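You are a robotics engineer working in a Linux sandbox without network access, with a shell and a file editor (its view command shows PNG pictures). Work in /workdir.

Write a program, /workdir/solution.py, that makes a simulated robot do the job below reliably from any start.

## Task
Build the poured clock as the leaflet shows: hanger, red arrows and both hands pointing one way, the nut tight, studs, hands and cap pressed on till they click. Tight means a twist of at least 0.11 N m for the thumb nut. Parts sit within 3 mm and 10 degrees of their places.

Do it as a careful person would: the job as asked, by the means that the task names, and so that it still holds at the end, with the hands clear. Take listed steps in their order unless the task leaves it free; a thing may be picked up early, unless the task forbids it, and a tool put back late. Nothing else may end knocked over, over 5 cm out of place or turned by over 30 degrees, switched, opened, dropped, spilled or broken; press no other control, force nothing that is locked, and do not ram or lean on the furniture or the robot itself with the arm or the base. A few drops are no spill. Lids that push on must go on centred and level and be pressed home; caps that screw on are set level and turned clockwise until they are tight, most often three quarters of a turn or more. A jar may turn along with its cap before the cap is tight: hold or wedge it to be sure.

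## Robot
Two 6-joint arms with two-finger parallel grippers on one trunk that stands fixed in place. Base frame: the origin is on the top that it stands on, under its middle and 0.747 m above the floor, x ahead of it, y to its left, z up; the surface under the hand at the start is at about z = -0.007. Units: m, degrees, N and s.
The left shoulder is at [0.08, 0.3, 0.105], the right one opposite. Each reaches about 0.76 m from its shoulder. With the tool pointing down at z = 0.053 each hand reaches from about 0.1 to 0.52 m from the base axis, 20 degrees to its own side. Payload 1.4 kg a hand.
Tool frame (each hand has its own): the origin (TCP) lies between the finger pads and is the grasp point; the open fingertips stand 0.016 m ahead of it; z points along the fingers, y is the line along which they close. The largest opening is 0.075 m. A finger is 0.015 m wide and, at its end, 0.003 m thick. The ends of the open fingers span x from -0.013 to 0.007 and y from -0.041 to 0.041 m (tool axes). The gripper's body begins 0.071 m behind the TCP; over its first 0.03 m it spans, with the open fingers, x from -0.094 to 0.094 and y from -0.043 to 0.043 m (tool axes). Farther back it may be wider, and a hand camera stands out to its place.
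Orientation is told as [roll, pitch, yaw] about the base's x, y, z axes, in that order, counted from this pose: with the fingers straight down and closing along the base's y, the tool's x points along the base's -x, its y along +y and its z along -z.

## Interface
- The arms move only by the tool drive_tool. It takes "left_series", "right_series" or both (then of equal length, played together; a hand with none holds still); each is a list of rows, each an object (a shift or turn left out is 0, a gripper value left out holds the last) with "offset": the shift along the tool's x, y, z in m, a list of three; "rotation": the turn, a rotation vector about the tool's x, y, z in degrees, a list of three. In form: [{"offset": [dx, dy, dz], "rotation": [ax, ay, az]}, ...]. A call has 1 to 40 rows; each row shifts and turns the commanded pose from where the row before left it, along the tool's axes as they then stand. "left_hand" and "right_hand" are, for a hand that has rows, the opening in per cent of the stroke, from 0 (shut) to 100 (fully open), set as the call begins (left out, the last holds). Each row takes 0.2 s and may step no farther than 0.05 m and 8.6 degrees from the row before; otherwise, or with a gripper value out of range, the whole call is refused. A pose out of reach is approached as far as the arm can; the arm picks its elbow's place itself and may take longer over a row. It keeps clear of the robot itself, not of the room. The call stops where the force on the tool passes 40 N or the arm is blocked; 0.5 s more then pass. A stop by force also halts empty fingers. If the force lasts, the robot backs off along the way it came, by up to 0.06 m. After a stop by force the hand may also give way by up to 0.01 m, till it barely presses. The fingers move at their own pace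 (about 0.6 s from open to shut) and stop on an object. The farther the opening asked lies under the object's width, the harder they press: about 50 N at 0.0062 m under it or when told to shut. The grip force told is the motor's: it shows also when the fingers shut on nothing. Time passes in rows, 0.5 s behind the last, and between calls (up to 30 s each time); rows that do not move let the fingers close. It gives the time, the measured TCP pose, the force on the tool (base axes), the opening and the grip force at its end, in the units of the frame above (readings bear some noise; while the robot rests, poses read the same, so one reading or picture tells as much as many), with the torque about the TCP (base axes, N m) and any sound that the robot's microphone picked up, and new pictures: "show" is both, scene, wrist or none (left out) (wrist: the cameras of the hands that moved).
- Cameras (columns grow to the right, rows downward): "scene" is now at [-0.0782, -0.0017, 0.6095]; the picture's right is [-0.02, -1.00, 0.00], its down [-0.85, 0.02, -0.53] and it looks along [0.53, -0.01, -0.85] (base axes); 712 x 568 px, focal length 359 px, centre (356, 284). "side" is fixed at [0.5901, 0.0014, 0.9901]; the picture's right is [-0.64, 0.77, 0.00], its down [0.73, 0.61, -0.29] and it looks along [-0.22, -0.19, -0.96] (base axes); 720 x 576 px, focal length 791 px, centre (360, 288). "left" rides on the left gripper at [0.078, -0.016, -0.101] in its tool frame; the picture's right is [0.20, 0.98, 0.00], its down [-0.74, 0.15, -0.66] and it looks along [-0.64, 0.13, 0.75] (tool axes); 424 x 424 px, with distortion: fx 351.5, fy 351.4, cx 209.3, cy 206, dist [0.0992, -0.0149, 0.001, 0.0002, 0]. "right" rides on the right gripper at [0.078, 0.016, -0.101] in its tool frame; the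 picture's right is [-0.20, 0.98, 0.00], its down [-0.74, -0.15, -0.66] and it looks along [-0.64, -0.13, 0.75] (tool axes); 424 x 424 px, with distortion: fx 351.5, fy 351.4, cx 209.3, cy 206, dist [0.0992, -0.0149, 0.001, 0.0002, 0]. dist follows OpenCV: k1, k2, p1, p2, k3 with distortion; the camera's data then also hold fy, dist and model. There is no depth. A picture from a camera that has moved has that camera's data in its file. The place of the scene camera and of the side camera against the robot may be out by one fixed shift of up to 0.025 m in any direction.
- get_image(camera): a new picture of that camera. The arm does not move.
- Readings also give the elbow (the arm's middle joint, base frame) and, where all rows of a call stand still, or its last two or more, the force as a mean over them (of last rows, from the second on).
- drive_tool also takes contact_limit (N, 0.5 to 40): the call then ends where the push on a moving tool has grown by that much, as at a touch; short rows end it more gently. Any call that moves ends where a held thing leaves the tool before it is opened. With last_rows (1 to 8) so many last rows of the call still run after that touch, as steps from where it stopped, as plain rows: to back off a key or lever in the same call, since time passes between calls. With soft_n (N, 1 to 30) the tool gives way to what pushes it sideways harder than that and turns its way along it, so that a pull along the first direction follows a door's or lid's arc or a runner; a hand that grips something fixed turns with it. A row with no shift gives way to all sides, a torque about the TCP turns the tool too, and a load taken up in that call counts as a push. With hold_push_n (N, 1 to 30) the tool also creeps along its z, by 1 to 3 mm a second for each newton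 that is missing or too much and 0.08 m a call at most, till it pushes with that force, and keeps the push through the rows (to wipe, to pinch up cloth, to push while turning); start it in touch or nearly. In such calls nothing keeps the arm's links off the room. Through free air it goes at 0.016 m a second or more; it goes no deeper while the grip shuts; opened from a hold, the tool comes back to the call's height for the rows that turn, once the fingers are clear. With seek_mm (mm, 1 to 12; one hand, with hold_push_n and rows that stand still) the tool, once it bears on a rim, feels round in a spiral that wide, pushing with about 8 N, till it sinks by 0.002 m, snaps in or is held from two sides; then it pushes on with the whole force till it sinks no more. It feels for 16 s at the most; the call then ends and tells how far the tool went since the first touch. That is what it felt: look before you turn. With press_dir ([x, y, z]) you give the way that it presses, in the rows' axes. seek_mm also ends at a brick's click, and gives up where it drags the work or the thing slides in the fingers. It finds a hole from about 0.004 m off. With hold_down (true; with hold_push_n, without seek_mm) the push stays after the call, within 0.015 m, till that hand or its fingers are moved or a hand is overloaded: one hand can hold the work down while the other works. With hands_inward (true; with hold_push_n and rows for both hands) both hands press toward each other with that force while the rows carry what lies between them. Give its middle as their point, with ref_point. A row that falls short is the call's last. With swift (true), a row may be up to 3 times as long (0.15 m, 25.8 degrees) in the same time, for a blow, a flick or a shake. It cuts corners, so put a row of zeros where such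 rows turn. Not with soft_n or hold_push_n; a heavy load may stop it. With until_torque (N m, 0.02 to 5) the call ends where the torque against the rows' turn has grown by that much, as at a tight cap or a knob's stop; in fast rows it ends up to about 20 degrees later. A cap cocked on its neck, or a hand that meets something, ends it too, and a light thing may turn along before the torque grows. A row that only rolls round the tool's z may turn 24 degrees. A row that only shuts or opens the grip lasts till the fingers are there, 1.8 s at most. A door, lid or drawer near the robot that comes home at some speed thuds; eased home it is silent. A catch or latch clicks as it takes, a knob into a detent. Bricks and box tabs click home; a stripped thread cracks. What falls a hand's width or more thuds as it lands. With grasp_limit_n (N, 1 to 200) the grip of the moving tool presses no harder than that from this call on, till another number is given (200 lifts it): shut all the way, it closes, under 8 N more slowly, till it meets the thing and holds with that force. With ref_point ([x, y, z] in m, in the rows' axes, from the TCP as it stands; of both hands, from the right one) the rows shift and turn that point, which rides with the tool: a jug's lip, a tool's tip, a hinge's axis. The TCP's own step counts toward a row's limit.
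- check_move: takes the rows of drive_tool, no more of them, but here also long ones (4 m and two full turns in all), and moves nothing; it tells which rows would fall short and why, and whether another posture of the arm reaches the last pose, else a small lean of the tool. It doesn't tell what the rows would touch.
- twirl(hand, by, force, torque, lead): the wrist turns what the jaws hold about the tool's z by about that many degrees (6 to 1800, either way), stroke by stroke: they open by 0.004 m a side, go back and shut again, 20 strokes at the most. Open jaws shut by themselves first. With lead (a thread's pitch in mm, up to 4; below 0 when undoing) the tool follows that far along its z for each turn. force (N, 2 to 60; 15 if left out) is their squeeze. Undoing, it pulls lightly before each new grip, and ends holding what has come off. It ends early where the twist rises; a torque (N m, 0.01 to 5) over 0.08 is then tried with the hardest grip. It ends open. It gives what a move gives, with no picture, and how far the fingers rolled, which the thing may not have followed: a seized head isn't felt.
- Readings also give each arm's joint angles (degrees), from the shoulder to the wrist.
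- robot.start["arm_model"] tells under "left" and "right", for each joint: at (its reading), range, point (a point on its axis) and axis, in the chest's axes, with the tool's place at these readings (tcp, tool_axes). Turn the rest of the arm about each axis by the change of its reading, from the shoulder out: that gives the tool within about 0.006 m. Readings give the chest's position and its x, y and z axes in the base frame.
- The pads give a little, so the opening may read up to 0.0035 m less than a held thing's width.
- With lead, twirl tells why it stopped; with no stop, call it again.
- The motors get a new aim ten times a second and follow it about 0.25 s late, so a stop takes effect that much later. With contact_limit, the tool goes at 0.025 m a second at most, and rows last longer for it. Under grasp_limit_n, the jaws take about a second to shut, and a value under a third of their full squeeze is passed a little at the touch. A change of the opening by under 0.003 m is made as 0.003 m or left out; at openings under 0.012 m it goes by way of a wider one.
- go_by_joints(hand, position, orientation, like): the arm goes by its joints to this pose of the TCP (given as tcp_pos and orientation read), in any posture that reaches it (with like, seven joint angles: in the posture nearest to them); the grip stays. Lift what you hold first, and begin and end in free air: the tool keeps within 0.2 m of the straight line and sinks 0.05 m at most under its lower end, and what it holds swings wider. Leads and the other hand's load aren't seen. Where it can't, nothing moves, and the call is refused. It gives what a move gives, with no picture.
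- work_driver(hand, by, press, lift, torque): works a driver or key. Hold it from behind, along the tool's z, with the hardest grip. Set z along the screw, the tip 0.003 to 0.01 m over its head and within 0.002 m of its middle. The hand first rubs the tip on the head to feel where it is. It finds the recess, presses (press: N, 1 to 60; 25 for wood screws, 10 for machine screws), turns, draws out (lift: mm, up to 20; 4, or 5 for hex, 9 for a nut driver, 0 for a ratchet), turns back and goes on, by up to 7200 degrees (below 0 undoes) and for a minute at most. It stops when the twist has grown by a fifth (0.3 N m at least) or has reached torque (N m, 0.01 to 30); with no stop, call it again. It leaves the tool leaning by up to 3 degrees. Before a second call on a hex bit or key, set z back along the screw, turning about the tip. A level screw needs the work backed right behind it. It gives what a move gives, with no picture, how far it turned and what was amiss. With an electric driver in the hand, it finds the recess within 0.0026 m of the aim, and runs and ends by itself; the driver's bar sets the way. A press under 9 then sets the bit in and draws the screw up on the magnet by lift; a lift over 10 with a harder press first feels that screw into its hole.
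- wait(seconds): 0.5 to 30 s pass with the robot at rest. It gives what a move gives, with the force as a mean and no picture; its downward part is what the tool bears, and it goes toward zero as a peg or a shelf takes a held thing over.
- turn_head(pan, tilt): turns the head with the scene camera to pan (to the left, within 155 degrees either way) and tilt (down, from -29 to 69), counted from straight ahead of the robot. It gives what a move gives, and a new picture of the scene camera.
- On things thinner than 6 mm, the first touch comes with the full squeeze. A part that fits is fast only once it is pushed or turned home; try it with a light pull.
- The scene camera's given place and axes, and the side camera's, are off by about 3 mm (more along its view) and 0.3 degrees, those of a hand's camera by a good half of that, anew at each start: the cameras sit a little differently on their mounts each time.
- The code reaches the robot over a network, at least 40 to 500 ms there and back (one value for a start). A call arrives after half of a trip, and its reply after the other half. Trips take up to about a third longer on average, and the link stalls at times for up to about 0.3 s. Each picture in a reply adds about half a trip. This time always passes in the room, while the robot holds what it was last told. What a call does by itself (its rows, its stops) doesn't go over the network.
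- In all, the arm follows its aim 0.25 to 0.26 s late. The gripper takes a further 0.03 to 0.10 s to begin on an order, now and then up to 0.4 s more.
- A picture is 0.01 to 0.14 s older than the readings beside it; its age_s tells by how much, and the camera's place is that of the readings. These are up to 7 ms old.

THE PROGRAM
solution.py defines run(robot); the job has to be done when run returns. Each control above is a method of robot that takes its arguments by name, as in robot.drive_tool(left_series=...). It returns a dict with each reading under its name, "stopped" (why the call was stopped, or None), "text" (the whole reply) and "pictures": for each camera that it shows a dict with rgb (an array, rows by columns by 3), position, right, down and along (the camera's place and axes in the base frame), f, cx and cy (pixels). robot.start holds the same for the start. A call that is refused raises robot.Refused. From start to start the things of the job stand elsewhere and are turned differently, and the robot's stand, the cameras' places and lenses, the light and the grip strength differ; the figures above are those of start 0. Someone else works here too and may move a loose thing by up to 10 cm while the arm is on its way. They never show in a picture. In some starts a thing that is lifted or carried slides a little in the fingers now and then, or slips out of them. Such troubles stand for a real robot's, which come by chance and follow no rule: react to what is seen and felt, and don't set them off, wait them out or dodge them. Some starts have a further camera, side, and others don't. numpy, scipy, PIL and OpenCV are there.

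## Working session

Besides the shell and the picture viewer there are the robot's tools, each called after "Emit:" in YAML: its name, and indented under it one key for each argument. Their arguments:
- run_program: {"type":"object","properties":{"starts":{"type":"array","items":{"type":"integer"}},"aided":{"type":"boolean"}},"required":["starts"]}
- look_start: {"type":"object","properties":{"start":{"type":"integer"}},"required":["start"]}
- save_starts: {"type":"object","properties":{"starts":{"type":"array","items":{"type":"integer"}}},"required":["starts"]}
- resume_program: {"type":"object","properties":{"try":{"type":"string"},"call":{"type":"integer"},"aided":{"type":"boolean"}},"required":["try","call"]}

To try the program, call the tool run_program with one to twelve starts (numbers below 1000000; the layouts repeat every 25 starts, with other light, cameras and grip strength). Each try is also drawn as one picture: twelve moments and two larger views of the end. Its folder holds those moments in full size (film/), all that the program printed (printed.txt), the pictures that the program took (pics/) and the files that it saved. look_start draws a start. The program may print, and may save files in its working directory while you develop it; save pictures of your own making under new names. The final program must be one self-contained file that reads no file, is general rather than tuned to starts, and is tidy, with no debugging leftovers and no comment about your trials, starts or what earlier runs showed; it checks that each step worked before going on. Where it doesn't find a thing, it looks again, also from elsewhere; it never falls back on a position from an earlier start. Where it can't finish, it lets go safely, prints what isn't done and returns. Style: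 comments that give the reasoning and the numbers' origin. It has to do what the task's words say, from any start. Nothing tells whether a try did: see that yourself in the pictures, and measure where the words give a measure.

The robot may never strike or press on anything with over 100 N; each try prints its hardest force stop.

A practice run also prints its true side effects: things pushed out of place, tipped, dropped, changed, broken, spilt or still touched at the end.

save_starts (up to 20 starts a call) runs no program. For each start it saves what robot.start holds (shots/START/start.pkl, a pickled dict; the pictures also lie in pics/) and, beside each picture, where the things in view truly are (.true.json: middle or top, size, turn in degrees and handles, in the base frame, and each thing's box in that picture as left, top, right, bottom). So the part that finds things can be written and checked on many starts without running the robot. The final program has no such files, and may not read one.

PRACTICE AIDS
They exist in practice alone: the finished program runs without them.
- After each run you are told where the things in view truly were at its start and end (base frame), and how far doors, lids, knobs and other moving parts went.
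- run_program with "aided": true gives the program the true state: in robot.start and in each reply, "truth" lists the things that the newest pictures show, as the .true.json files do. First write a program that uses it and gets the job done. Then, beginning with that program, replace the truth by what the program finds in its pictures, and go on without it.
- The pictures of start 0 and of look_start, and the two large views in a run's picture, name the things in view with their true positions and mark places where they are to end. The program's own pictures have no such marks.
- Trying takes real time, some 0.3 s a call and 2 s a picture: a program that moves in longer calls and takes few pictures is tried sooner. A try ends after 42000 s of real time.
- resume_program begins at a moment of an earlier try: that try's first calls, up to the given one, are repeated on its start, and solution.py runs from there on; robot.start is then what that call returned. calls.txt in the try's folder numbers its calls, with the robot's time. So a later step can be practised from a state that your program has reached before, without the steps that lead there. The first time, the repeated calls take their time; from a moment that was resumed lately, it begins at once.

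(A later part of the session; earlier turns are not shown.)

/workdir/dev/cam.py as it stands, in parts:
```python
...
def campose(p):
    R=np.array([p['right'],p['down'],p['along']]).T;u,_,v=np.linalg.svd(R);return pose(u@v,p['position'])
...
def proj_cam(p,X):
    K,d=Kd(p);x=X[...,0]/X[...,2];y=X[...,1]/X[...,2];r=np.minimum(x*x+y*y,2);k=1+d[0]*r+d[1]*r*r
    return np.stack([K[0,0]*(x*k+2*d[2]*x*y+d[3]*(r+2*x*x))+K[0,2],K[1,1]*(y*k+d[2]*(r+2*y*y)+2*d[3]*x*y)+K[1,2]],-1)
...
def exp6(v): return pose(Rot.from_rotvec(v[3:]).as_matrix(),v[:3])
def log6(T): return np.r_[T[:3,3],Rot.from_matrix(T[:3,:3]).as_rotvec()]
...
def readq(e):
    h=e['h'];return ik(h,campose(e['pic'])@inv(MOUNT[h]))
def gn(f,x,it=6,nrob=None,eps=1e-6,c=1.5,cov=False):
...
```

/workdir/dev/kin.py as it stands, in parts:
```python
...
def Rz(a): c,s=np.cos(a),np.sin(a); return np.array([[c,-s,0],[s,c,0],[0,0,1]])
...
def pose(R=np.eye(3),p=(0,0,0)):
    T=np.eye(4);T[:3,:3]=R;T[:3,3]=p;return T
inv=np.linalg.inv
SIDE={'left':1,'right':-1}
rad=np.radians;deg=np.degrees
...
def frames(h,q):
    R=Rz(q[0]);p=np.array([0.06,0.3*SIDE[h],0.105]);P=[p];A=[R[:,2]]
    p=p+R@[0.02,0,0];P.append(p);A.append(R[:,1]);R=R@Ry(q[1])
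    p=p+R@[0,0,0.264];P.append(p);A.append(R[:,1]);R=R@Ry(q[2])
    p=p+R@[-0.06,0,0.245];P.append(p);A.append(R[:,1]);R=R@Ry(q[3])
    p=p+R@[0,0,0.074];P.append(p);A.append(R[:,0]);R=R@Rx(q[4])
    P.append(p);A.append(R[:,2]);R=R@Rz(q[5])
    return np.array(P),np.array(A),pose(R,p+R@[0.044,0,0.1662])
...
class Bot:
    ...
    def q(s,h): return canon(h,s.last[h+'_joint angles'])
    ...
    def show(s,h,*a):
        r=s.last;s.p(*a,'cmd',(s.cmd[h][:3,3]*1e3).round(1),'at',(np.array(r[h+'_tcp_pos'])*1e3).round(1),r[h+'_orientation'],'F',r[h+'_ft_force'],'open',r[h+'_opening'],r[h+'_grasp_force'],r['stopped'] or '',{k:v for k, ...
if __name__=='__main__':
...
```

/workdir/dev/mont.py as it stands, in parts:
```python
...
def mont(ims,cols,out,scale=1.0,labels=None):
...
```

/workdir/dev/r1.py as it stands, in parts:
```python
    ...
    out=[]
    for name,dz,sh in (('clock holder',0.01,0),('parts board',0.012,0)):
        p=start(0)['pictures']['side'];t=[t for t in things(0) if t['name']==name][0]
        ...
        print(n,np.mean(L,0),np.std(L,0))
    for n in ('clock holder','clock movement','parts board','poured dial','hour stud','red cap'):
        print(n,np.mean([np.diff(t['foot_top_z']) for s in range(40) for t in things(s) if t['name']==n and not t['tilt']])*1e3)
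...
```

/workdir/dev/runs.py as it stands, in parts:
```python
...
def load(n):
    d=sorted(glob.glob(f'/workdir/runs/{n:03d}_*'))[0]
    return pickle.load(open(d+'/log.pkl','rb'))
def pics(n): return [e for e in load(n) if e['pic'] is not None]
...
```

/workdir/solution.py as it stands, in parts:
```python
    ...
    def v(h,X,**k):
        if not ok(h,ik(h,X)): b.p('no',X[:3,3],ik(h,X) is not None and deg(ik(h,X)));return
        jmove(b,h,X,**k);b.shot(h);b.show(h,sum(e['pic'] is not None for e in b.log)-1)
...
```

View /workdir/v/a.png

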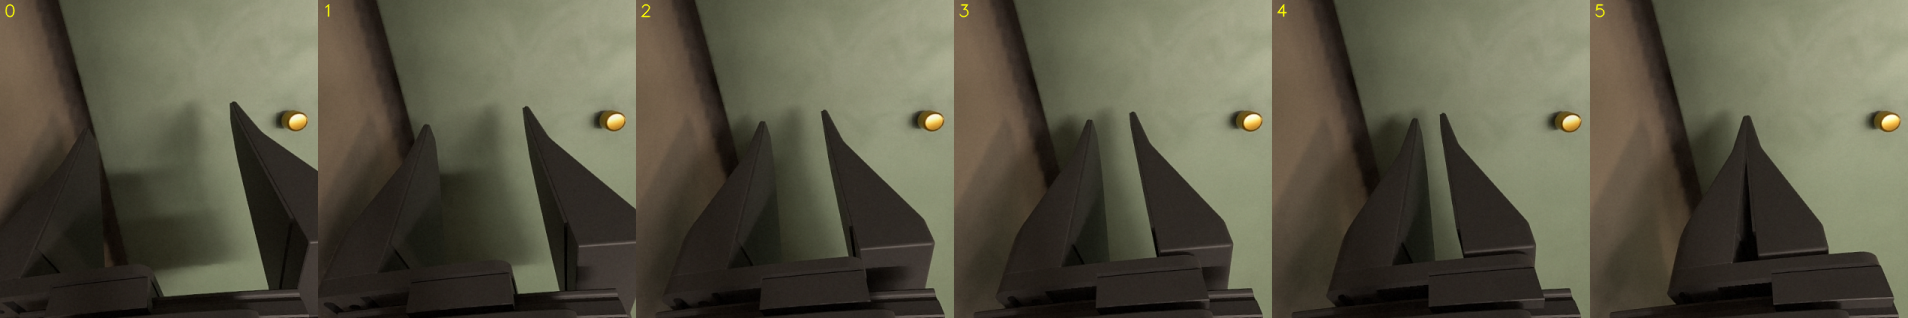

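View /workdir/v/b.png

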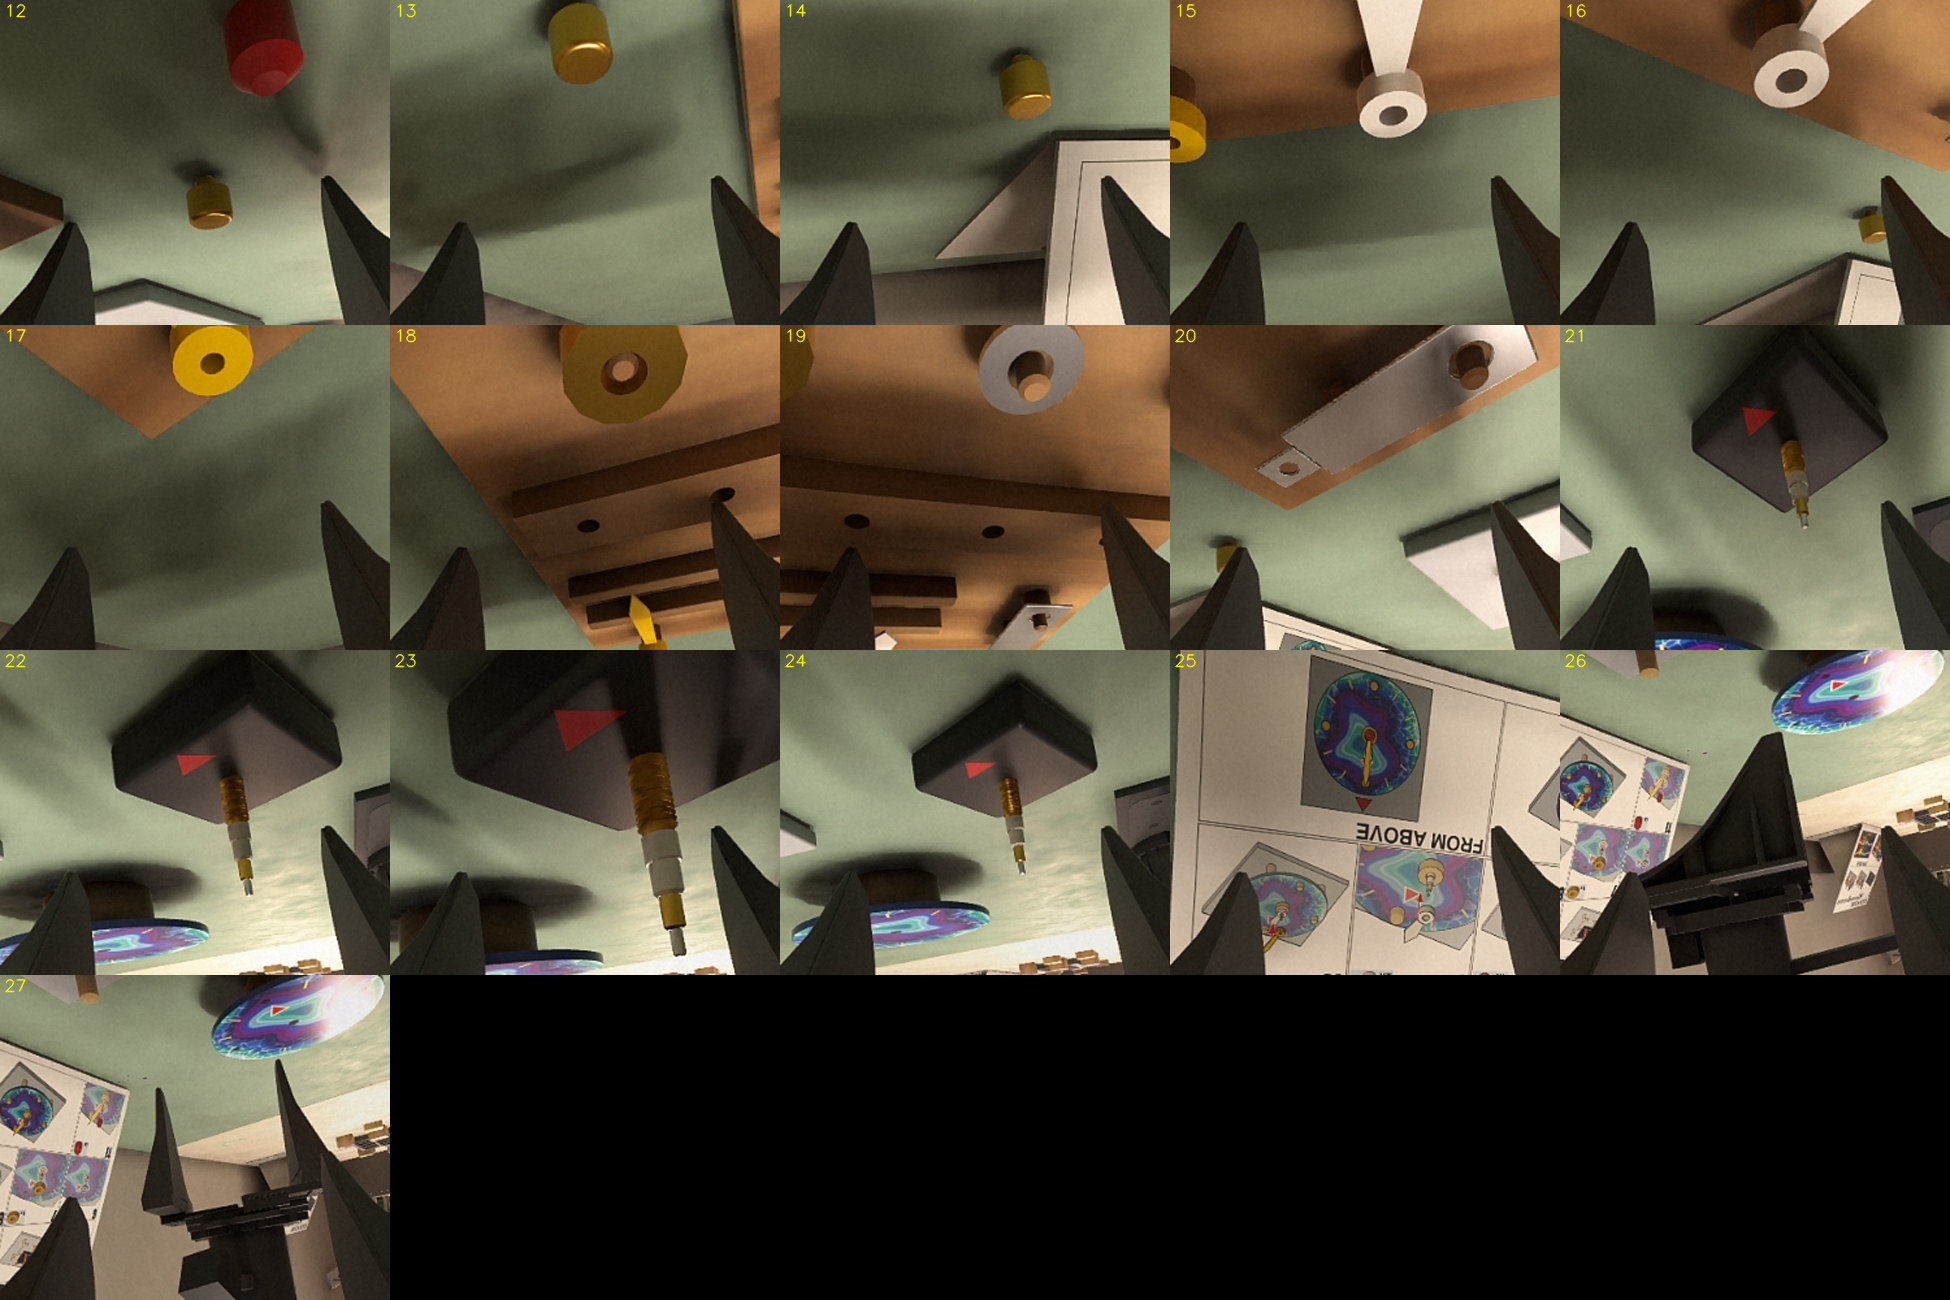

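```bash
cd /workdir/dev; cat > geo.py <<'EOF'
"""dev: parametrised shapes + edge bundle adjustment"""
from cam import *
from scipy.ndimage import map_coordinates
UP=np.array([0,0,1.])
def rect(x0,x1,y0,y1): x0,x1=sorted((x0,x1));y0,y1=sorted((y0,y1));return np.array([[x0,y0],[x1,y0],[x1,y1],[x0,y1]],float)
def ring(x,y,d,n=32,ph=0): a=(np.arange(n)+ph)*2*np.pi/n;return np.c_[x+d/2*np.cos(a),y+d/2*np.sin(a)]
class Shape:
    def __init__(s,step): s.step=step;s.E=[];s.S=[]
    def edge(s,a,b,n1,n2,sil=0):
        a=np.array(a,float);b=np.array(b,float);L=np.linalg.norm(b-a);n=max(1,int(L/s.step+0.4321))
        for k in range(n): s.E.append(np.r_[(a+(b-a)*(k+.5)/n)/1e3,(b-a)/L,n1,n2,sil])
    def mark(s,o,z):
        for a,b in zip(o,np.roll(o,-1,0)): s.edge([*a,z],[*b,z],UP,UP)
        return s
    def prism(s,o,z0,z1,top=1,foot=0,side=1):
        o=np.array(o,float);d=np.roll(o,-1,0)-o;N=np.c_[d[:,1],-d[:,0],0*d[:,0]];N/=np.linalg.norm(N,axis=1)[:,None]
        for k,a in enumerate(o):
            b=a+d[k]
            if top: s.edge([*a,z1],[*b,z1],UP,N[k],top==2)
            if foot: s.edge([*a,z0],[*b,z0],-UP,N[k])
            if side: s.edge([*a,z0],[*a,z1],N[k-1],N[k],1)
        s.S.append(np.r_[np.c_[N,(N[:,:2]*o).sum(1)/1e3],[[0,0,1,z1/1e3],[0,0,-1,-z0/1e3]]]);return s
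    def done(s): s.E=np.array(s.E);return s
def hidden(P,eye,S,grow):
    out=np.zeros(len(P),bool)
    for pl in S:
        a=P@pl[:,:3].T-pl[:,3]-grow;b=eye@pl[:,:3].T-pl[:,3]-grow
        with np.errstate(all='ignore'): t=a/(a-b)
        t0=np.where(a>0,np.where(b>0,9,t),0).max(1);t1=np.where(b>0,np.where(a>0,-9,t),1).min(1);out|=t0<t1
    return out
def visible(sh,eye):
    E=sh.E;v=eye-E[:,:3];v/=np.linalg.norm(v,axis=1)[:,None];a=(v*E[:,6:9]).sum(1)>0;b=(v*E[:,9:12]).sum(1)>0
    m=np.where(E[:,12]>0,a^b,a|b);i=np.nonzero(m)[0];return i[~hidden(E[i,:3],eye,sh.S,-1e-4)]
def feat(rgb):
    f=np.sqrt(rgb.astype(np.float32)+4);m=f.mean(2,keepdims=True);return m+1.5*(f-m)
def profiles(F,uv,n,R):
    s=np.arange(-R-1,R+1.01,0.5);t=np.c_[-n[:,1],n[:,0]];acc=0
    for k in (-1,0,1):
        g=(uv[:,None]+s[None,:,None]*n[:,None]+k*t[:,None]).astype(np.float32);acc=acc+cv2.remap(F,g[...,0],g[...,1],cv2.INTER_CUBIC,borderMode=cv2.BORDER_REPLICATE)
    d=(acc[:,3:-1]-acc[:,1:-3]+0.5*(acc[:,4:]-acc[:,:-4]))/6;return s[2:-2],np.linalg.norm(d,axis=2)
def peaks(F,uv,n,R,thr=0.25):
    s,g=profiles(F,uv,n,R+0.5);m=(g[:,1:-1]>=g[:,:-2])&(g[:,1:-1]>g[:,2:])&(g[:,1:-1]>thr)
    sc=np.where(m,np.minimum(g[:,1:-1],1.5)*np.exp(-0.5*(s[1:-1]/(0.6*R))**2),0);k=sc.argmax(1)+1;i=np.arange(len(k))
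    a,b,c=g[i,k-1],g[i,k],g[i,k+1];off=s[k]+0.25*(a-c)/np.minimum(a-2*b+c,-1e-6);return off,np.where(sc.max(1)>0,b,0)
def project(p,T,E):
    X=E[:,:3]@T[:3,:3].T+T[:3,3];uv=proj_cam(p,X);t=proj_cam(p,X+1e-4*E[:,3:6]@T[:3,:3].T)-uv;t/=np.linalg.norm(t,axis=1)[:,None]+1e-12
    uv[X[:,2]<0.02]=-99;return uv,np.c_[t[:,1],-t[:,0]]
def inview(p,T,sh,mask):
    i=visible(sh,inv(T)[:3,3]);uv,n=project(p,T,sh.E[i]);H,W=mask.shape
    m=(uv>3).all(1)&(uv<[W-4,H-4]).all(1);m[m]&=mask[uv[m,1].astype(int),uv[m,0].astype(int)];return i[m],uv[m],n[m]
def coarse(F,uv,n,R,mask):
    G=cv2.GaussianBlur(F,(0,0),1);gx=cv2.Sobel(G,-1,1,0)/8;gy=cv2.Sobel(G,-1,0,1)/8;A=np.arange(8)*np.pi/8
    M=np.array([np.linalg.norm(gx*np.cos(a)+gy*np.sin(a),axis=2) for a in A]);M=np.minimum(np.maximum(M-np.roll(M,4,0),0),0.5)
    M=np.array([np.pad(cv2.GaussianBlur(m*mask,(0,0),2),R) for m in M]);k=np.round(np.arctan2(n[:,1],n[:,0])/(np.pi/8)).astype(int)%8
    S=sum(M[j,int(v+.5):int(v+.5)+2*R+1,int(u+.5):int(u+.5)+2*R+1] for j,(u,v) in zip(k,uv));y,x=np.unravel_index(S.argmax(),S.shape);return np.array([x-R,y-R])
def overlay(p,sets,scale=2):
    im=cv2.resize(p['rgb'][...,::-1],None,fx=scale,fy=scale,interpolation=cv2.INTER_CUBIC)
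    for uv,col in sets:
        for u in uv: cv2.circle(im,tuple(np.round(((u+.5)*scale-.5)*16).astype(int)),14,col,-1,cv2.LINE_AA,4)
    return im
G0=dict(hy0=-75.,hz=10.,pr=46.7,pd=14.,pz=33.,bi=29.,bo=35.,bx=14.,bz=16.,ay=80.,aw=12.,at=97.,
 r0=-20.,r1=80.,ra=47.,rb=54.,rc=17.,rd=24.,rz=18.,sx=80.,s0=-42.,s1=-18.,sz=16.,sh=7.,oz=8.,gd=6.,gz=25.,
 rud=24.,ruh=9.,ruz=21.,swd=20.,swh=9.,swz=19.6,nd=23.,nh=8.,nz=26.,hh=29.,hhd=9.,hb=76.,ht=12.,hk=83.,hkd=5.,hgz=19.2,
 hubd=15.,hubz=24.5,hoh=6.,mih=4.,how=7.,hoy=28.,hob=3.,miw=4.5,miy=50.,mib=3.,blz=19.2,
 dh=9.,ds=7.,dr=60.,t0=57.,t1=69.,tw=1.1,dab=32.8,daw=6.7,dat=46.,dz=40.,
 mz=19.,mw=28.,mab=13.,maw=7.,mat=24.,d1=8.,z1=36.,d2=7.5,z2=42.,d3=6.,z3=47.,d4=4.,z4=53.,d5=2.5,z5=57.)
def shapes(G):
    class g: pass
    g.__dict__;g=type('g',(),G);out={}
    s=Shape(4).prism(rect(-85,85,g.hy0,g.hy0+175),0,g.hz,side=0).mark([[-g.aw,g.ay],[g.aw,g.ay],[0,g.at]],g.hz)
    for a in(-1,1):
        s.prism(rect(a*g.bi,a*g.bo,-g.bo,g.bo),g.hz,g.bz,top=0,side=0)
        s.mark([[a*x,y] for x,y in((g.bo,-g.bo),(g.bo,g.bo),(g.bx,g.bo),(g.bx,g.bi),(g.bi,g.bi),(g.bi,-g.bi),(g.bx,-g.bi),(g.bx,-g.bo))],g.bz)
        for b in(-1,1): s.prism(ring(a*g.pr,b*g.pr,g.pd,24),g.hz,g.pz).prism(rect(a*g.bx,a*g.bi,b*g.bi,b*g.bo),g.hz,g.bz,top=0,side=0)
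    out['clock holder']=s.done()
    s=Shape(4).prism(rect(-90,90,-110,110),0,g.oz,side=0).prism(rect(g.r0,g.r1,g.ra,g.rb),8,g.rz,side=0).prism(rect(g.r0,g.r1,g.rc,g.rd),8,g.rz,side=0).prism(rect(-g.sx,g.sx,g.s0,g.s1),8,g.sz,side=0)
    for x in(-60,-20,20,60): s.mark(ring(x,-30,g.sh,16),g.sz)
    for x,y in((-60,-85),(-10,-85),(-60,g.hh)): s.prism(ring(x,y,g.gd,16),18,g.gz)
    s.prism(ring(-60,-85,g.rud),18,g.ruz,foot=1).mark(ring(-60,-85,g.ruh),g.ruz).prism(ring(-10,-85,g.swd),18,g.swz,top=2,foot=1).mark(ring(-10,-85,g.swh),g.swz).prism(ring(40,-85,g.nd),18,g.nz,foot=1).mark(ring(40,-85,g.nh),g.nz)
    s.step=2
    s.prism(rect(-71,-49,18,g.hb),18,g.hgz,top=2,foot=1).prism(rect(-60-g.ht/2,-60+g.ht/2,g.hb,90),18,g.hgz,top=2,foot=1).mark(ring(-60,g.hh,g.hhd),g.hgz).mark(ring(-60,g.hk,g.hkd,16),g.hgz)
    for x,hd,w,y,b,L in((5,g.hoh,g.how,g.hoy,g.hob,40),(55,g.mih,g.miw,g.miy,g.mib,68)):
        s.prism(ring(x,88,g.hubd),18,g.hubz,foot=1).mark(ring(x,88,hd,24),g.hubz).prism([[x-b,88-6],[x-w,88-y],[x,88-L],[x+w,88-y],[x+b,88-6]],18,g.blz,top=2,foot=1)
    out['parts board']=s.done()
    s=Shape(3).prism(ring(0,0,150,96),35,g.dz,top=2,foot=1,side=0).mark(ring(0,0,g.dh,24),g.dz).mark([[-g.daw,g.dab],[g.daw,g.dab],[0,g.dat]],g.dz)
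    for k in range(12):
        R=Rz(k*np.pi/6)[:2,:2];s.mark((rect(-g.tw,g.tw,g.t0,g.t1) if k%3 else ring(0,g.dr,g.ds,24))@R.T,g.dz)
    out['poured dial']=s.done()
    s=Shape(2).prism(rect(-g.mw,g.mw,-g.mw,g.mw),0,g.mz,top=2,side=0).mark([[-g.maw,g.mab],[g.maw,g.mab],[0,g.mat]],g.mz);s.step=1;z=g.mz
    for d,z1 in((g.d1,g.z1),(g.d2,g.z2),(g.d3,g.z3),(g.d4,g.z4),(g.d5,g.z5)): s.prism(ring(0,0,d),z,z1,foot=1);z=z1
    out['clock movement']=s.done();return out
def gripmask(P,h):
    a=np.array([e['pic']['rgb'].max(2) for e in P if e['h']==h and e['r'][h+'_opening']>0.07]);m=np.percentile(a,80,axis=0)>95
    n,l=cv2.connectedComponents(cv2.erode(m.astype(np.uint8),np.ones((11,11))));return l==l[20,200]
EOF
cat > geoba.py <<'EOF'
from geo import *;from runs import *
import sys,os
P=pics(4)+pics(5)[12:25];masks={h:gripmask(P,h) for h in SIDE};pickle.dump(masks,open('masks.pkl','wb'))
def O(x,y,a,dy=0): R=Rz(rad(a));return pose(R,np.array([x,y,-0.004])+R@[0,dy,0])
obj={'H1':['clock holder',O(.336,.043,177,-.0125)],'H2':['clock holder',O(.407,.103,175,-.0125)],'B':['parts board',O(.328,-.208,-87)],'D':['poured dial',O(.278,.254,-174)],'M':['clock movement',O(.144,.11,-157)]}
def seen(i):
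    if i<20: return ['B','H1']
    if i<45: return ['H2','B','D']
    if i<90: return ['D','H2'] if i<76 else ['H2','B']
    return [] if i<93 else ['B'] if i<99 else ['M','D']
G=dict(G0);C=[campose(e['pic']) for e in P];C0=list(C);first=True
if os.path.exists('geo.pkl'): g,C,obj=pickle.load(open('geo.pkl','rb'));G.update(g);first=False
F=[feat(e['pic']['rgb']) for e in P]
def match(i,sh,R):
    out=[];p=P[i]['pic']
    for o in seen(i):
        n_,T=obj[o];idx,uv,n=inview(p,inv(C[i])@T,sh[n_],masks[P[i]['h']])
        if len(idx)<10: continue
        W=sh[n_].E[idx,:3]@T[:3,:3].T+T[:3,3];keep=np.linalg.norm(W-C[i][:3,3],axis=1)<0.4
        for o2 in seen(i):
            if o2!=o: I=inv(obj[o2][1]);keep&=~hidden(W@I[:3,:3].T+I[:3,3],(I@C[i])[:3,3],sh[obj[o2][0]].S,0.001)
        off,g=peaks(F[i],uv,n,R);m=(g>0)&keep
        if m.sum()>5: out.append((o,idx[m],(uv+off[:,None]*n)[m],n[m],np.minimum(g[m],1)))
    return out
def res(i,M,c,sh,ob): return np.concatenate([((project(P[i]['pic'],inv(c)@ob[o][1],sh[ob[o][0]].E[idx])[0]-uv)*n).sum(1)*w for o,idx,uv,n,w in M])
sh=shapes(G);use=[i for i in range(len(P)) if seen(i)]
if first:
  for i in use:
    p=P[i]['pic'];V=[inview(p,inv(C[i])@obj[o][1],sh[obj[o][0]],masks[P[i]['h']]) for o in seen(i)[:1]]
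    d=coarse(F[i],np.vstack([v[1] for v in V]),np.vstack([v[2] for v in V]),45,masks[P[i]['h']]);C[i]=C[i]@exp6(np.r_[-d[0]/351*.1,-d[1]/351*.1,0,d[1]/351*.45,-d[0]/351*.45,0])
    for R in(10,7,5,4,3):
        M=match(i,sh,R)
        if not M: continue
        n=sum(len(m[1]) for m in M);x,r=gn(lambda x:np.r_[res(i,M,C[i]@exp6(x),sh,obj)/(R/4),x/[.002,.002,.002,.01,.01,.01]],np.zeros(6),3,n);C[i]=C[i]@exp6(x)
keys=list(G);ok_=list(obj);NG=len(keys)+3*len(ok_)
for R in eval(sys.argv[1]):
    sh=shapes(G);shs=[shapes({**G,k:G[k]+1e-4}) for k in keys];H=np.diag([1.]*len(keys)+[1e6,1e6,1e4]*len(ok_));b=np.zeros(NG);back=[];q={}
    for i in use:
        M=match(i,sh,R)
        if not M: continue
        r=res(i,M,C[i],sh,obj);Jc=np.array([(res(i,M,C[i]@exp6(e*1e-6),sh,obj)-r)/1e-6 for e in np.eye(6)]).T
        Jg=[(res(i,M,C[i],s,obj)-r)/1e-4 for s in shs]
        for o in ok_:
            for k in(0,1,5): Jg.append((res(i,M,C[i],sh,{**obj,o:[obj[o][0],obj[o][1]@exp6(np.eye(6)[k]*1e-6)]})-r)/1e-6)
        Jg=np.array(Jg).T;w=1/(1+(r/(R/6))**2);A=Jc.T@(Jc*w[:,None])+np.diag([1e5]*3+[1e3]*3);B=Jc.T@(Jg*w[:,None]);a=Jc.T@(w*r);Ai=inv(A)
        H+=Jg.T@(Jg*w[:,None])-B.T@Ai@B;b+=Jg.T@(w*r)-B.T@Ai@a;back.append((i,Ai,B,a));q[i]=(np.mean(abs(r)<0.4),len(r),Ai)
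    x=-np.linalg.solve(H,b)
    for i,Ai,B,a in back: C[i]=C[i]@exp6(-Ai@(a+B@x))
    for k,d in zip(keys,x): G[k]+=d
    for o,d in zip(ok_,x[len(keys):].reshape(-1,3)): obj[o][1]=obj[o][1]@exp6(np.r_[d[:2],0,0,0,d[2]])
    print(R,np.mean([v[0] for v in q.values()]),[i for i in q if q[i][0]<0.6])
print({k:round(float(v),2) for k,v in G.items()})
pickle.dump((G,C,obj),open('geo.pkl','wb'));pickle.dump(q,open('geoq.pkl','wb'));sh=shapes(G)
I=eval(sys.argv[2]);mont([overlay(P[i]['pic'],[(inview(P[i]['pic'],inv(C[i])@obj[o][1],sh[obj[o][0]],masks[P[i]['h']])[1],(0,255,0)) for o in seen(i)])[:600,100:750] for i in I],3,'../v/a.png',1,I)
EOF
rm -f geo.pkl; time python3 geoba.py "(5,4,3,2.5,2,2)" "(2,73,93,96,98,101)"
```

```text
Traceback (most recent call last):
  File "/workdir/dev/geoba.py", line 30, in <module>
    d=coarse(F[i],np.vstack([v[1] for v in V]),np.vstack([v[2] for v in V]),45,masks[P[i]['h']]);C[i]=C[i]@exp6(np.r_[-d[0]/351*.1,-d[1]/351*.1,0,d[1]/351*.45,-d[0]/351*.45,0])
  File "/workdir/dev/geo.py", line 55, in coarse
    S=sum(M[j,int(v+.5):int(v+.5)+2*R+1,int(u+.5):int(u+.5)+2*R+1] for j,(u,v) in zip(k,uv));y,x=np.unravel_index(S.argmax(),S.shape);return np.array([x-R,y-R])
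                                                                                                                  ^^^^^^^^
AttributeError: 'int' object has no attribute 'argmax'

real	0m12.372s
user	0m11.327s
sys	0m1.169s
```

View /workdir/v/a.png

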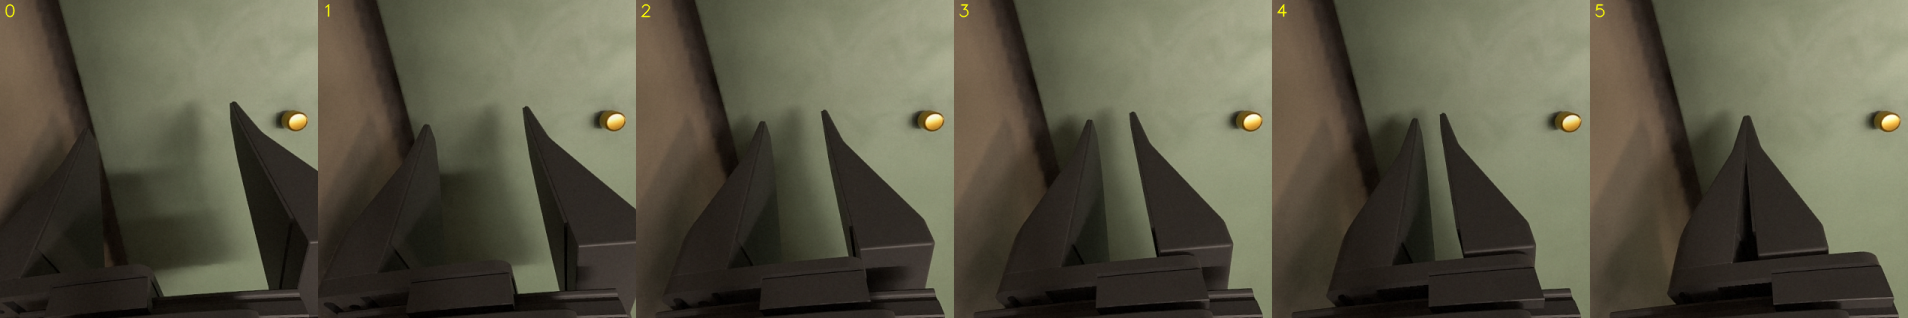

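```bash
cd /workdir/dev; sed -i 's/^    d=coarse(F\[i\]/    if len(V[0][0])<10: print("skip",i);continue\n    d=coarse(F[i]/' geoba.py; export OMP_NUM_THREADS=1; time python3 geoba.py "(5,4,3,2.5,2,2)" "(2,73,93,96,98,101)"
```

```text
skip 74
skip 75
5 0.45664594198365555 [0, 1, 2, 3, 4, 5, 6, 7, 8, 9, 10, 11, 12, 13, 14, 15, 16, 17, 18, 19, 20, 22, 23, 24, 26, 27, 28, 29, 30, 31, 32, 33, 34, 35, 36, 37, 38, 39, 40, 41, 42, 43, 44, 53, 54, 55, 56, 59, 60, 61, 62, 63, 64, 65, 66, 67, 68, 69, 70, 71, 72, 74, 75, 76, 77, 78, 79, 80, 81, 82, 84, 85, 86, 87, 88, 89, 93, 94, 95, 96, 97, 98, 99, 100, 101, 102]
4 0.6297170559676728 [1, 2, 3, 10, 20, 22, 23, 24, 27, 28, 29, 30, 31, 32, 34, 43, 62, 65, 74, 75, 77, 78, 87, 93, 95, 97, 98, 99, 100, 101, 102]
3 0.7039044248857637 [1, 3, 10, 22, 23, 24, 27, 29, 30, 43, 62, 74, 75, 78, 87, 93, 95, 98, 100, 101, 102]
2.5 0.7371286182286263 [1, 10, 22, 23, 24, 27, 28, 29, 30, 43, 62, 74, 75, 78, 95, 98, 100, 101]
2 0.7597537057538675 [1, 10, 22, 23, 24, 27, 28, 29, 30, 43, 62, 74, 75, 78, 95, 100, 101]
2 0.7668930186931487 [1, 10, 22, 23, 24, 27, 28, 29, 43, 75, 78, 95, 100, 101]
{'hy0': -75.11, 'hz': 11.2, 'pr': 46.16, 'pd': 13.67, 'pz': 32.68, 'bi': 28.8, 'bo': 34.73, 'bx': 14.08, 'bz': 17.85, 'ay': 80.5, 'aw': 11.86, 'at': 97.34, 'r0': -19.87, 'r1': 79.61, 'ra': 46.2, 'rb': 53.81, 'rc': 16.23, 'rd': 23.67, 'rz': 17.31, 'sx': 80.03, 's0': -42.02, 's1': -18.02, 'sz': 17.73, 'sh': 6.72, 'oz': 7.25, 'gd': 6.06, 'gz': 23.77, 'rud': 24.01, 'ruh': 8.68, 'ruz': 20.77, 'swd': 19.97, 'swh': 8.68, 'swz': 19.62, 'nd': 22.63, 'nh': 8.52, 'nz': 25.8, 'hh': 29.73, 'hhd': 8.93, 'hb': 76.11, 'ht': 11.71, 'hk': 82.98, 'hkd': 5.3, 'hgz': 18.73, 'hubd': 15.12, 'hubz': 24.25, 'hoh': 6.06, 'mih': 4.25, 'how': 6.38, 'hoy': 27.68, 'hob': 2.98, 'miw': 4.4,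 'miy': 47.62, 'mib': 2.94, 'blz': 19.4, 'dh': 8.7, 'ds': 6.57, 'dr': 60.03, 't0': 56.89, 't1': 69.22, 'tw': 1.17, 'dab': 33.1, 'daw': 6.14, 'dat': 46.09, 'dz': 40.31, 'mz': 17.23, 'mw': 26.41, 'mab': 15.59, 'maw': 7.44, 'mat': 26.12, 'd1': 7.6, 'z1': 33.7, 'd2': 7.01, 'z2': 39.69, 'd3': 6.0, 'z3': 45.45, 'd4': 4.09, 'z4': 51.92, 'd5': 2.33, 'z5': 56.69}
real	1m2.244s
user	1m0.593s
sys	0m1.550s
```

View /workdir/v/a.png

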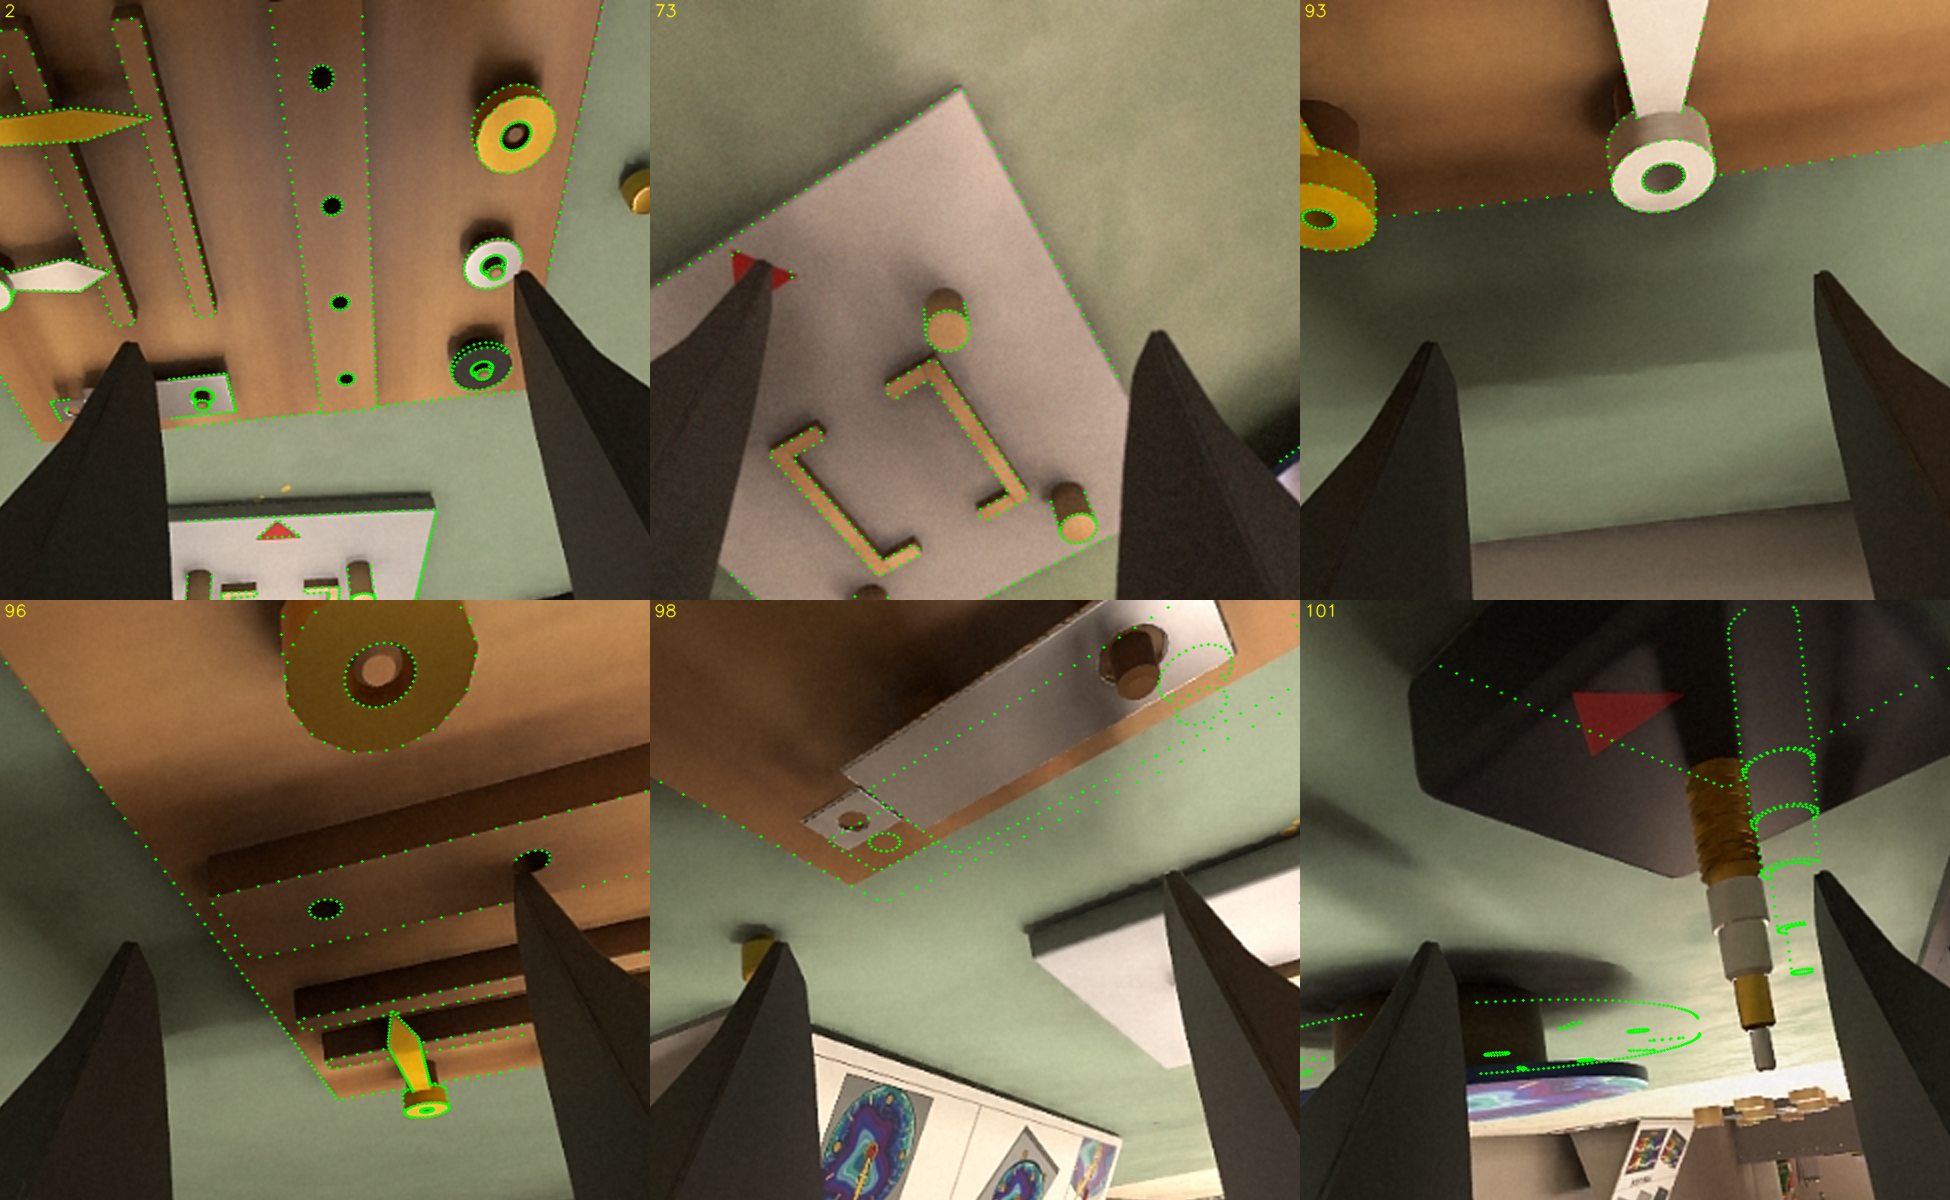

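```bash
cd /workdir/dev; cat > armfit.py <<'EOF'
from geo import *;from runs import *
import sys
P=pics(4)+pics(5)[12:25];G,C,obj=pickle.load(open('geo.pkl','rb'));Q=pickle.load(open('geoq.pkl','rb'))
def torque(h,q):
    Pt,A,T=frames(h,q);masses=[(1,1.4,(Pt[1]+Pt[2])/2),(2,1.0,(Pt[2]+Pt[3])/2),(3,0.45,(Pt[3]+Pt[4])/2-0.04*A[4]),(4,0.4,Pt[4]),(5,0.7,Pt[4]+0.075*A[5]+0.005*T[:3,0])]
    return np.array([sum(m*9.81*np.cross(c-Pt[j],[0,0,-1])@A[j] for k,m,c in masses if k>=j) for j in range(6)])
def model(h,q,x,dq=0,d=0):
    t=torque(h,q)
    return exp6(x[18:24])@fk(h,q+x[:6]+x[6:12]*t+dq+x[24:30]*d+x[30:36]*np.tanh(t/0.03)+x[36:42]*(q-rad([0,20,90,70,0,0])))@MOUNT[h]@exp6(x[12:18])
for h in SIDE:
  I=[i for i in Q if P[i]['h']==h and Q[i][0]>0.62 and Q[i][1]>80];q={i:readq(P[i]) for i in range(len(P)) if P[i]['h']==h}
  d={i:np.tanh((ik(h,P[i]['cmd'])-q[i])/0.001) for i in q}
  for name,k,bl,gb,sc in (('off',1e-6,1e-6,1e-6,1e-6),('+grav',1,1e-6,1e-6,1e-6),('+scale',1,1e-6,1e-6,1),('+gb',1,1e-6,1,1e-6),('+dir',1,1,1,1e-6)):
    pr=np.r_[[.04]*6,k*np.array([1e-4,.005,.005,.02,.02,.02]),[.002]*3,[.004]*3,[.001]*3,[1e-5]*3,[.005*bl]*6,[.005*gb]*6,[.02*sc]*6]
    W={i:np.linalg.cholesky(inv(Q[i][2]*0.5+np.diag([.0003**2]*3+[.001**2]*3))).T for i in I}
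    x,r=gn(lambda x:np.r_[np.concatenate([W[i]@log6(inv(C[i])@model(h,q[i],x,0,d[i])) for i in I]),x/pr],np.zeros(42),3,6*len(I),c=2)
    D=np.array([deg(ik(h,inv(exp6(x[18:24]))@C[i]@inv(MOUNT[h]@exp6(x[12:18])))-ik(h,inv(exp6(x[18:24]))@model(h,q[i],x,0,d[i])@inv(MOUNT[h]@exp6(x[12:18])))) for i in I])
    E=np.array([(C[i]@inv(MOUNT[h]))[:3,3]-(model(h,q[i],x,0,d[i])@inv(MOUNT[h]))[:3,3] for i in I])*1e3
    print(h,name,len(I),'chi',np.median(abs(r[:6*len(I)])).round(2),'jres',np.median(abs(D),0)*1.48,'tcp',np.median(abs(E),0)*1.48)
    if name in('+grav','+dir'): print('   off',deg(x[:6]),'k',deg(x[6:12]),'mount',x[12:15]*1e3,deg(x[15:18]),'base',x[18:21]*1e3,'bl',deg(x[24:30]),'gb',deg(x[30:36]))
  for i in q:
    if i not in I: C[i]=model(h,q[i],x,0,d[i])
if len(sys.argv)>1:
  G.update({k:G0[k] for k in 'mz mw d1 d2 d3 d4 d5 z1 z2 z3 z4 z5'.split()});G.update(hz=12,mz=17,mab=14,mat=25,z1=35,z2=41,z3=47,z4=53)
  pickle.dump((G,C,obj),open('geo.pkl','wb'))
EOF
export OMP_NUM_THREADS=1; time python3 armfit.py 1;  python3 geoba.py "(6,5,4,3,2.5,2,2,2)" "(99,100,101,102,98,95)"
```

```text
left off 43 chi 1.8 jres [0.24 0.27 0.22 0.15 0.33 0.17] tcp [0.71 0.83 0.52]
left +grav 43 chi 1.27 jres [0.31 0.12 0.07 0.11 0.36 0.24] tcp [0.42 0.6  0.46]
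   off [-0.33 -0.84 -1.    0.13 -1.74 -0.23] k [ 0.    0.1   0.28  0.54 -0.75 -0.02] mount [ 0.54  2.43 -4.48] [ 0.22 -0.03 -0.04] base [ 2.17 -1.66 -0.07] bl [-0. -0.  0. -0. -0. -0.] gb [ 0. -0. -0.  0. -0. -0.]
left +scale 43 chi 1.17 jres [0.29 0.1  0.08 0.11 0.37 0.19] tcp [0.4  0.59 0.52]
left +gb 43 chi 1.25 jres [0.31 0.12 0.08 0.1  0.34 0.23] tcp [0.37 0.57 0.53]
left +dir 43 chi 0.97 jres [0.25 0.13 0.1  0.08 0.29 0.18] tcp [0.31 0.38 0.3 ]
   off [-0.3  -0.75 -0.88  0.07 -1.74 -0.2 ] k [ 0.    0.1   0.26  0.24 -0.45  0.03] mount [ 0.6   3.28 -5.32] [ 0.22 -0.03 -0.05] base [ 2.03 -1.69 -1.02] bl [-0.14 -0.03  0.02 -0.01 -0.09 -0.05] gb [ 0.   -0.01 -0.01  0.09 -0.12  0.06]
right off 41 chi 1.87 jres [0.16 0.24 0.28 0.28 0.14 0.24] tcp [0.72 1.16 0.97]
right +grav 41 chi 1.35 jres [0.16 0.15 0.16 0.19 0.18 0.23] tcp [0.46 0.93 0.48]
   off [-0.47 -0.72 -3.07  2.17 -1.62  0.1 ] k [ 0.    0.09  0.59  0.56  0.62 -0.04] mount [-1.32 -3.22 -1.82] [-0.33 -0.12 -0.07] base [ 8.81 -2.35 -0.56] bl [-0. -0. -0. -0. -0. -0.] gb [ 0. -0. -0. -0.  0. -0.]
right +scale 41 chi 1.26 jres [0.16 0.16 0.22 0.16 0.19 0.26] tcp [0.47 0.71 0.52]
right +gb 41 chi 1.35 jres [0.16 0.15 0.15 0.19 0.19 0.22] tcp [0.43 0.82 0.48]
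right +dir 41 chi 1.05 jres [0.17 0.11 0.19 0.14 0.19 0.25] tcp [0.44 0.56 0.48]
   off [-0.47 -0.82 -2.57  2.21 -1.61  0.13] k [ 0.    0.09  0.5   0.7   0.22 -0.14] mount [-1.3  -2.61 -2.1 ] [-0.32 -0.1  -0.05] base [ 8.94 -2.26 -1.39] bl [-0.14 -0.07 -0.04 -0.04 -0.06 -0.05] gb [ 0.   -0.01 -0.04 -0.06 -0.   -0.29]
6 0.6331380577192154 [1, 10, 22, 23, 24, 26, 27, 28, 29, 30, 32, 42, 43, 70, 71, 74, 75, 77, 78, 86, 87, 89, 95, 98, 99, 100, 101, 102]
5 0.7299540942343122 [1, 10, 22, 23, 24, 28, 29, 43, 74, 75, 95, 99, 100, 101, 102]
4 0.7715490085683886 [24, 74, 95, 100, 101, 102]
3 0.7878573016959695 [24, 74, 95, 100, 101]
2.5 0.7948560285898308 [24, 74, 95, 100, 101]
2 0.8019769237443082 [24, 74, 94, 95, 100, 101]
2 0.8037337647862508 [24, 74, 94, 95, 100, 101]
2 0.804981946653498 [24, 74, 94, 95, 100, 101]
{'hy0': -75.13, 'hz': 11.15, 'pr': 46.13, 'pd': 13.67, 'pz': 32.58, 'bi': 28.77, 'bo': 34.71, 'bx': 14.08, 'bz': 17.79, 'ay': 80.4, 'aw': 11.8, 'at': 97.16, 'r0': -19.88, 'r1': 79.62, 'ra': 46.17, 'rb': 53.8, 'rc': 16.21, 'rd': 23.65, 'rz': 17.31, 'sx': 80.03, 's0': -42.02, 's1': -18.03, 'sz': 17.71, 'sh': 6.71, 'oz': 7.23, 'gd': 6.05, 'gz': 23.68, 'rud': 24.04, 'ruh': 8.68, 'ruz': 20.75, 'swd': 19.97, 'swh': 8.68, 'swz': 19.59, 'nd': 22.64, 'nh': 8.52, 'nz': 25.75, 'hh': 29.99, 'hhd': 8.69, 'hb': 76.07, 'ht': 11.55, 'hk': 83.01, 'hkd': 5.38, 'hgz': 18.71, 'hubd': 15.13, 'hubz': 24.23, 'hoh': 6.04, 'mih': 4.25, 'how': 6.39, 'hoy': 27.74, 'hob': 2.99, 'miw': 4.42, 'miy': 47.61, 'mib': 2.95, 'blz': 19.36, 'dh': 8.7, 'ds': 6.56, 'dr': 60.02, 't0': 56.89, 't1': 69.22, 'tw': 1.18, 'dab': 33.11, 'daw': 6.14, 'dat': 46.05, 'dz': 40.34, 'mz': 16.0, 'mw': 26.7, 'mab': 15.87, 'maw': 7.4, 'mat': 26.42, 'd1': 7.33, 'z1': 32.44, 'd2': 7.08, 'z2': 38.52, 'd3': 5.86, 'z3': 45.16,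 'd4': 4.04, 'z4': 50.96, 'd5': 2.18, 'z5': 55.43}
real	0m28.657s
user	0m28.497s
sys	0m0.060s
```

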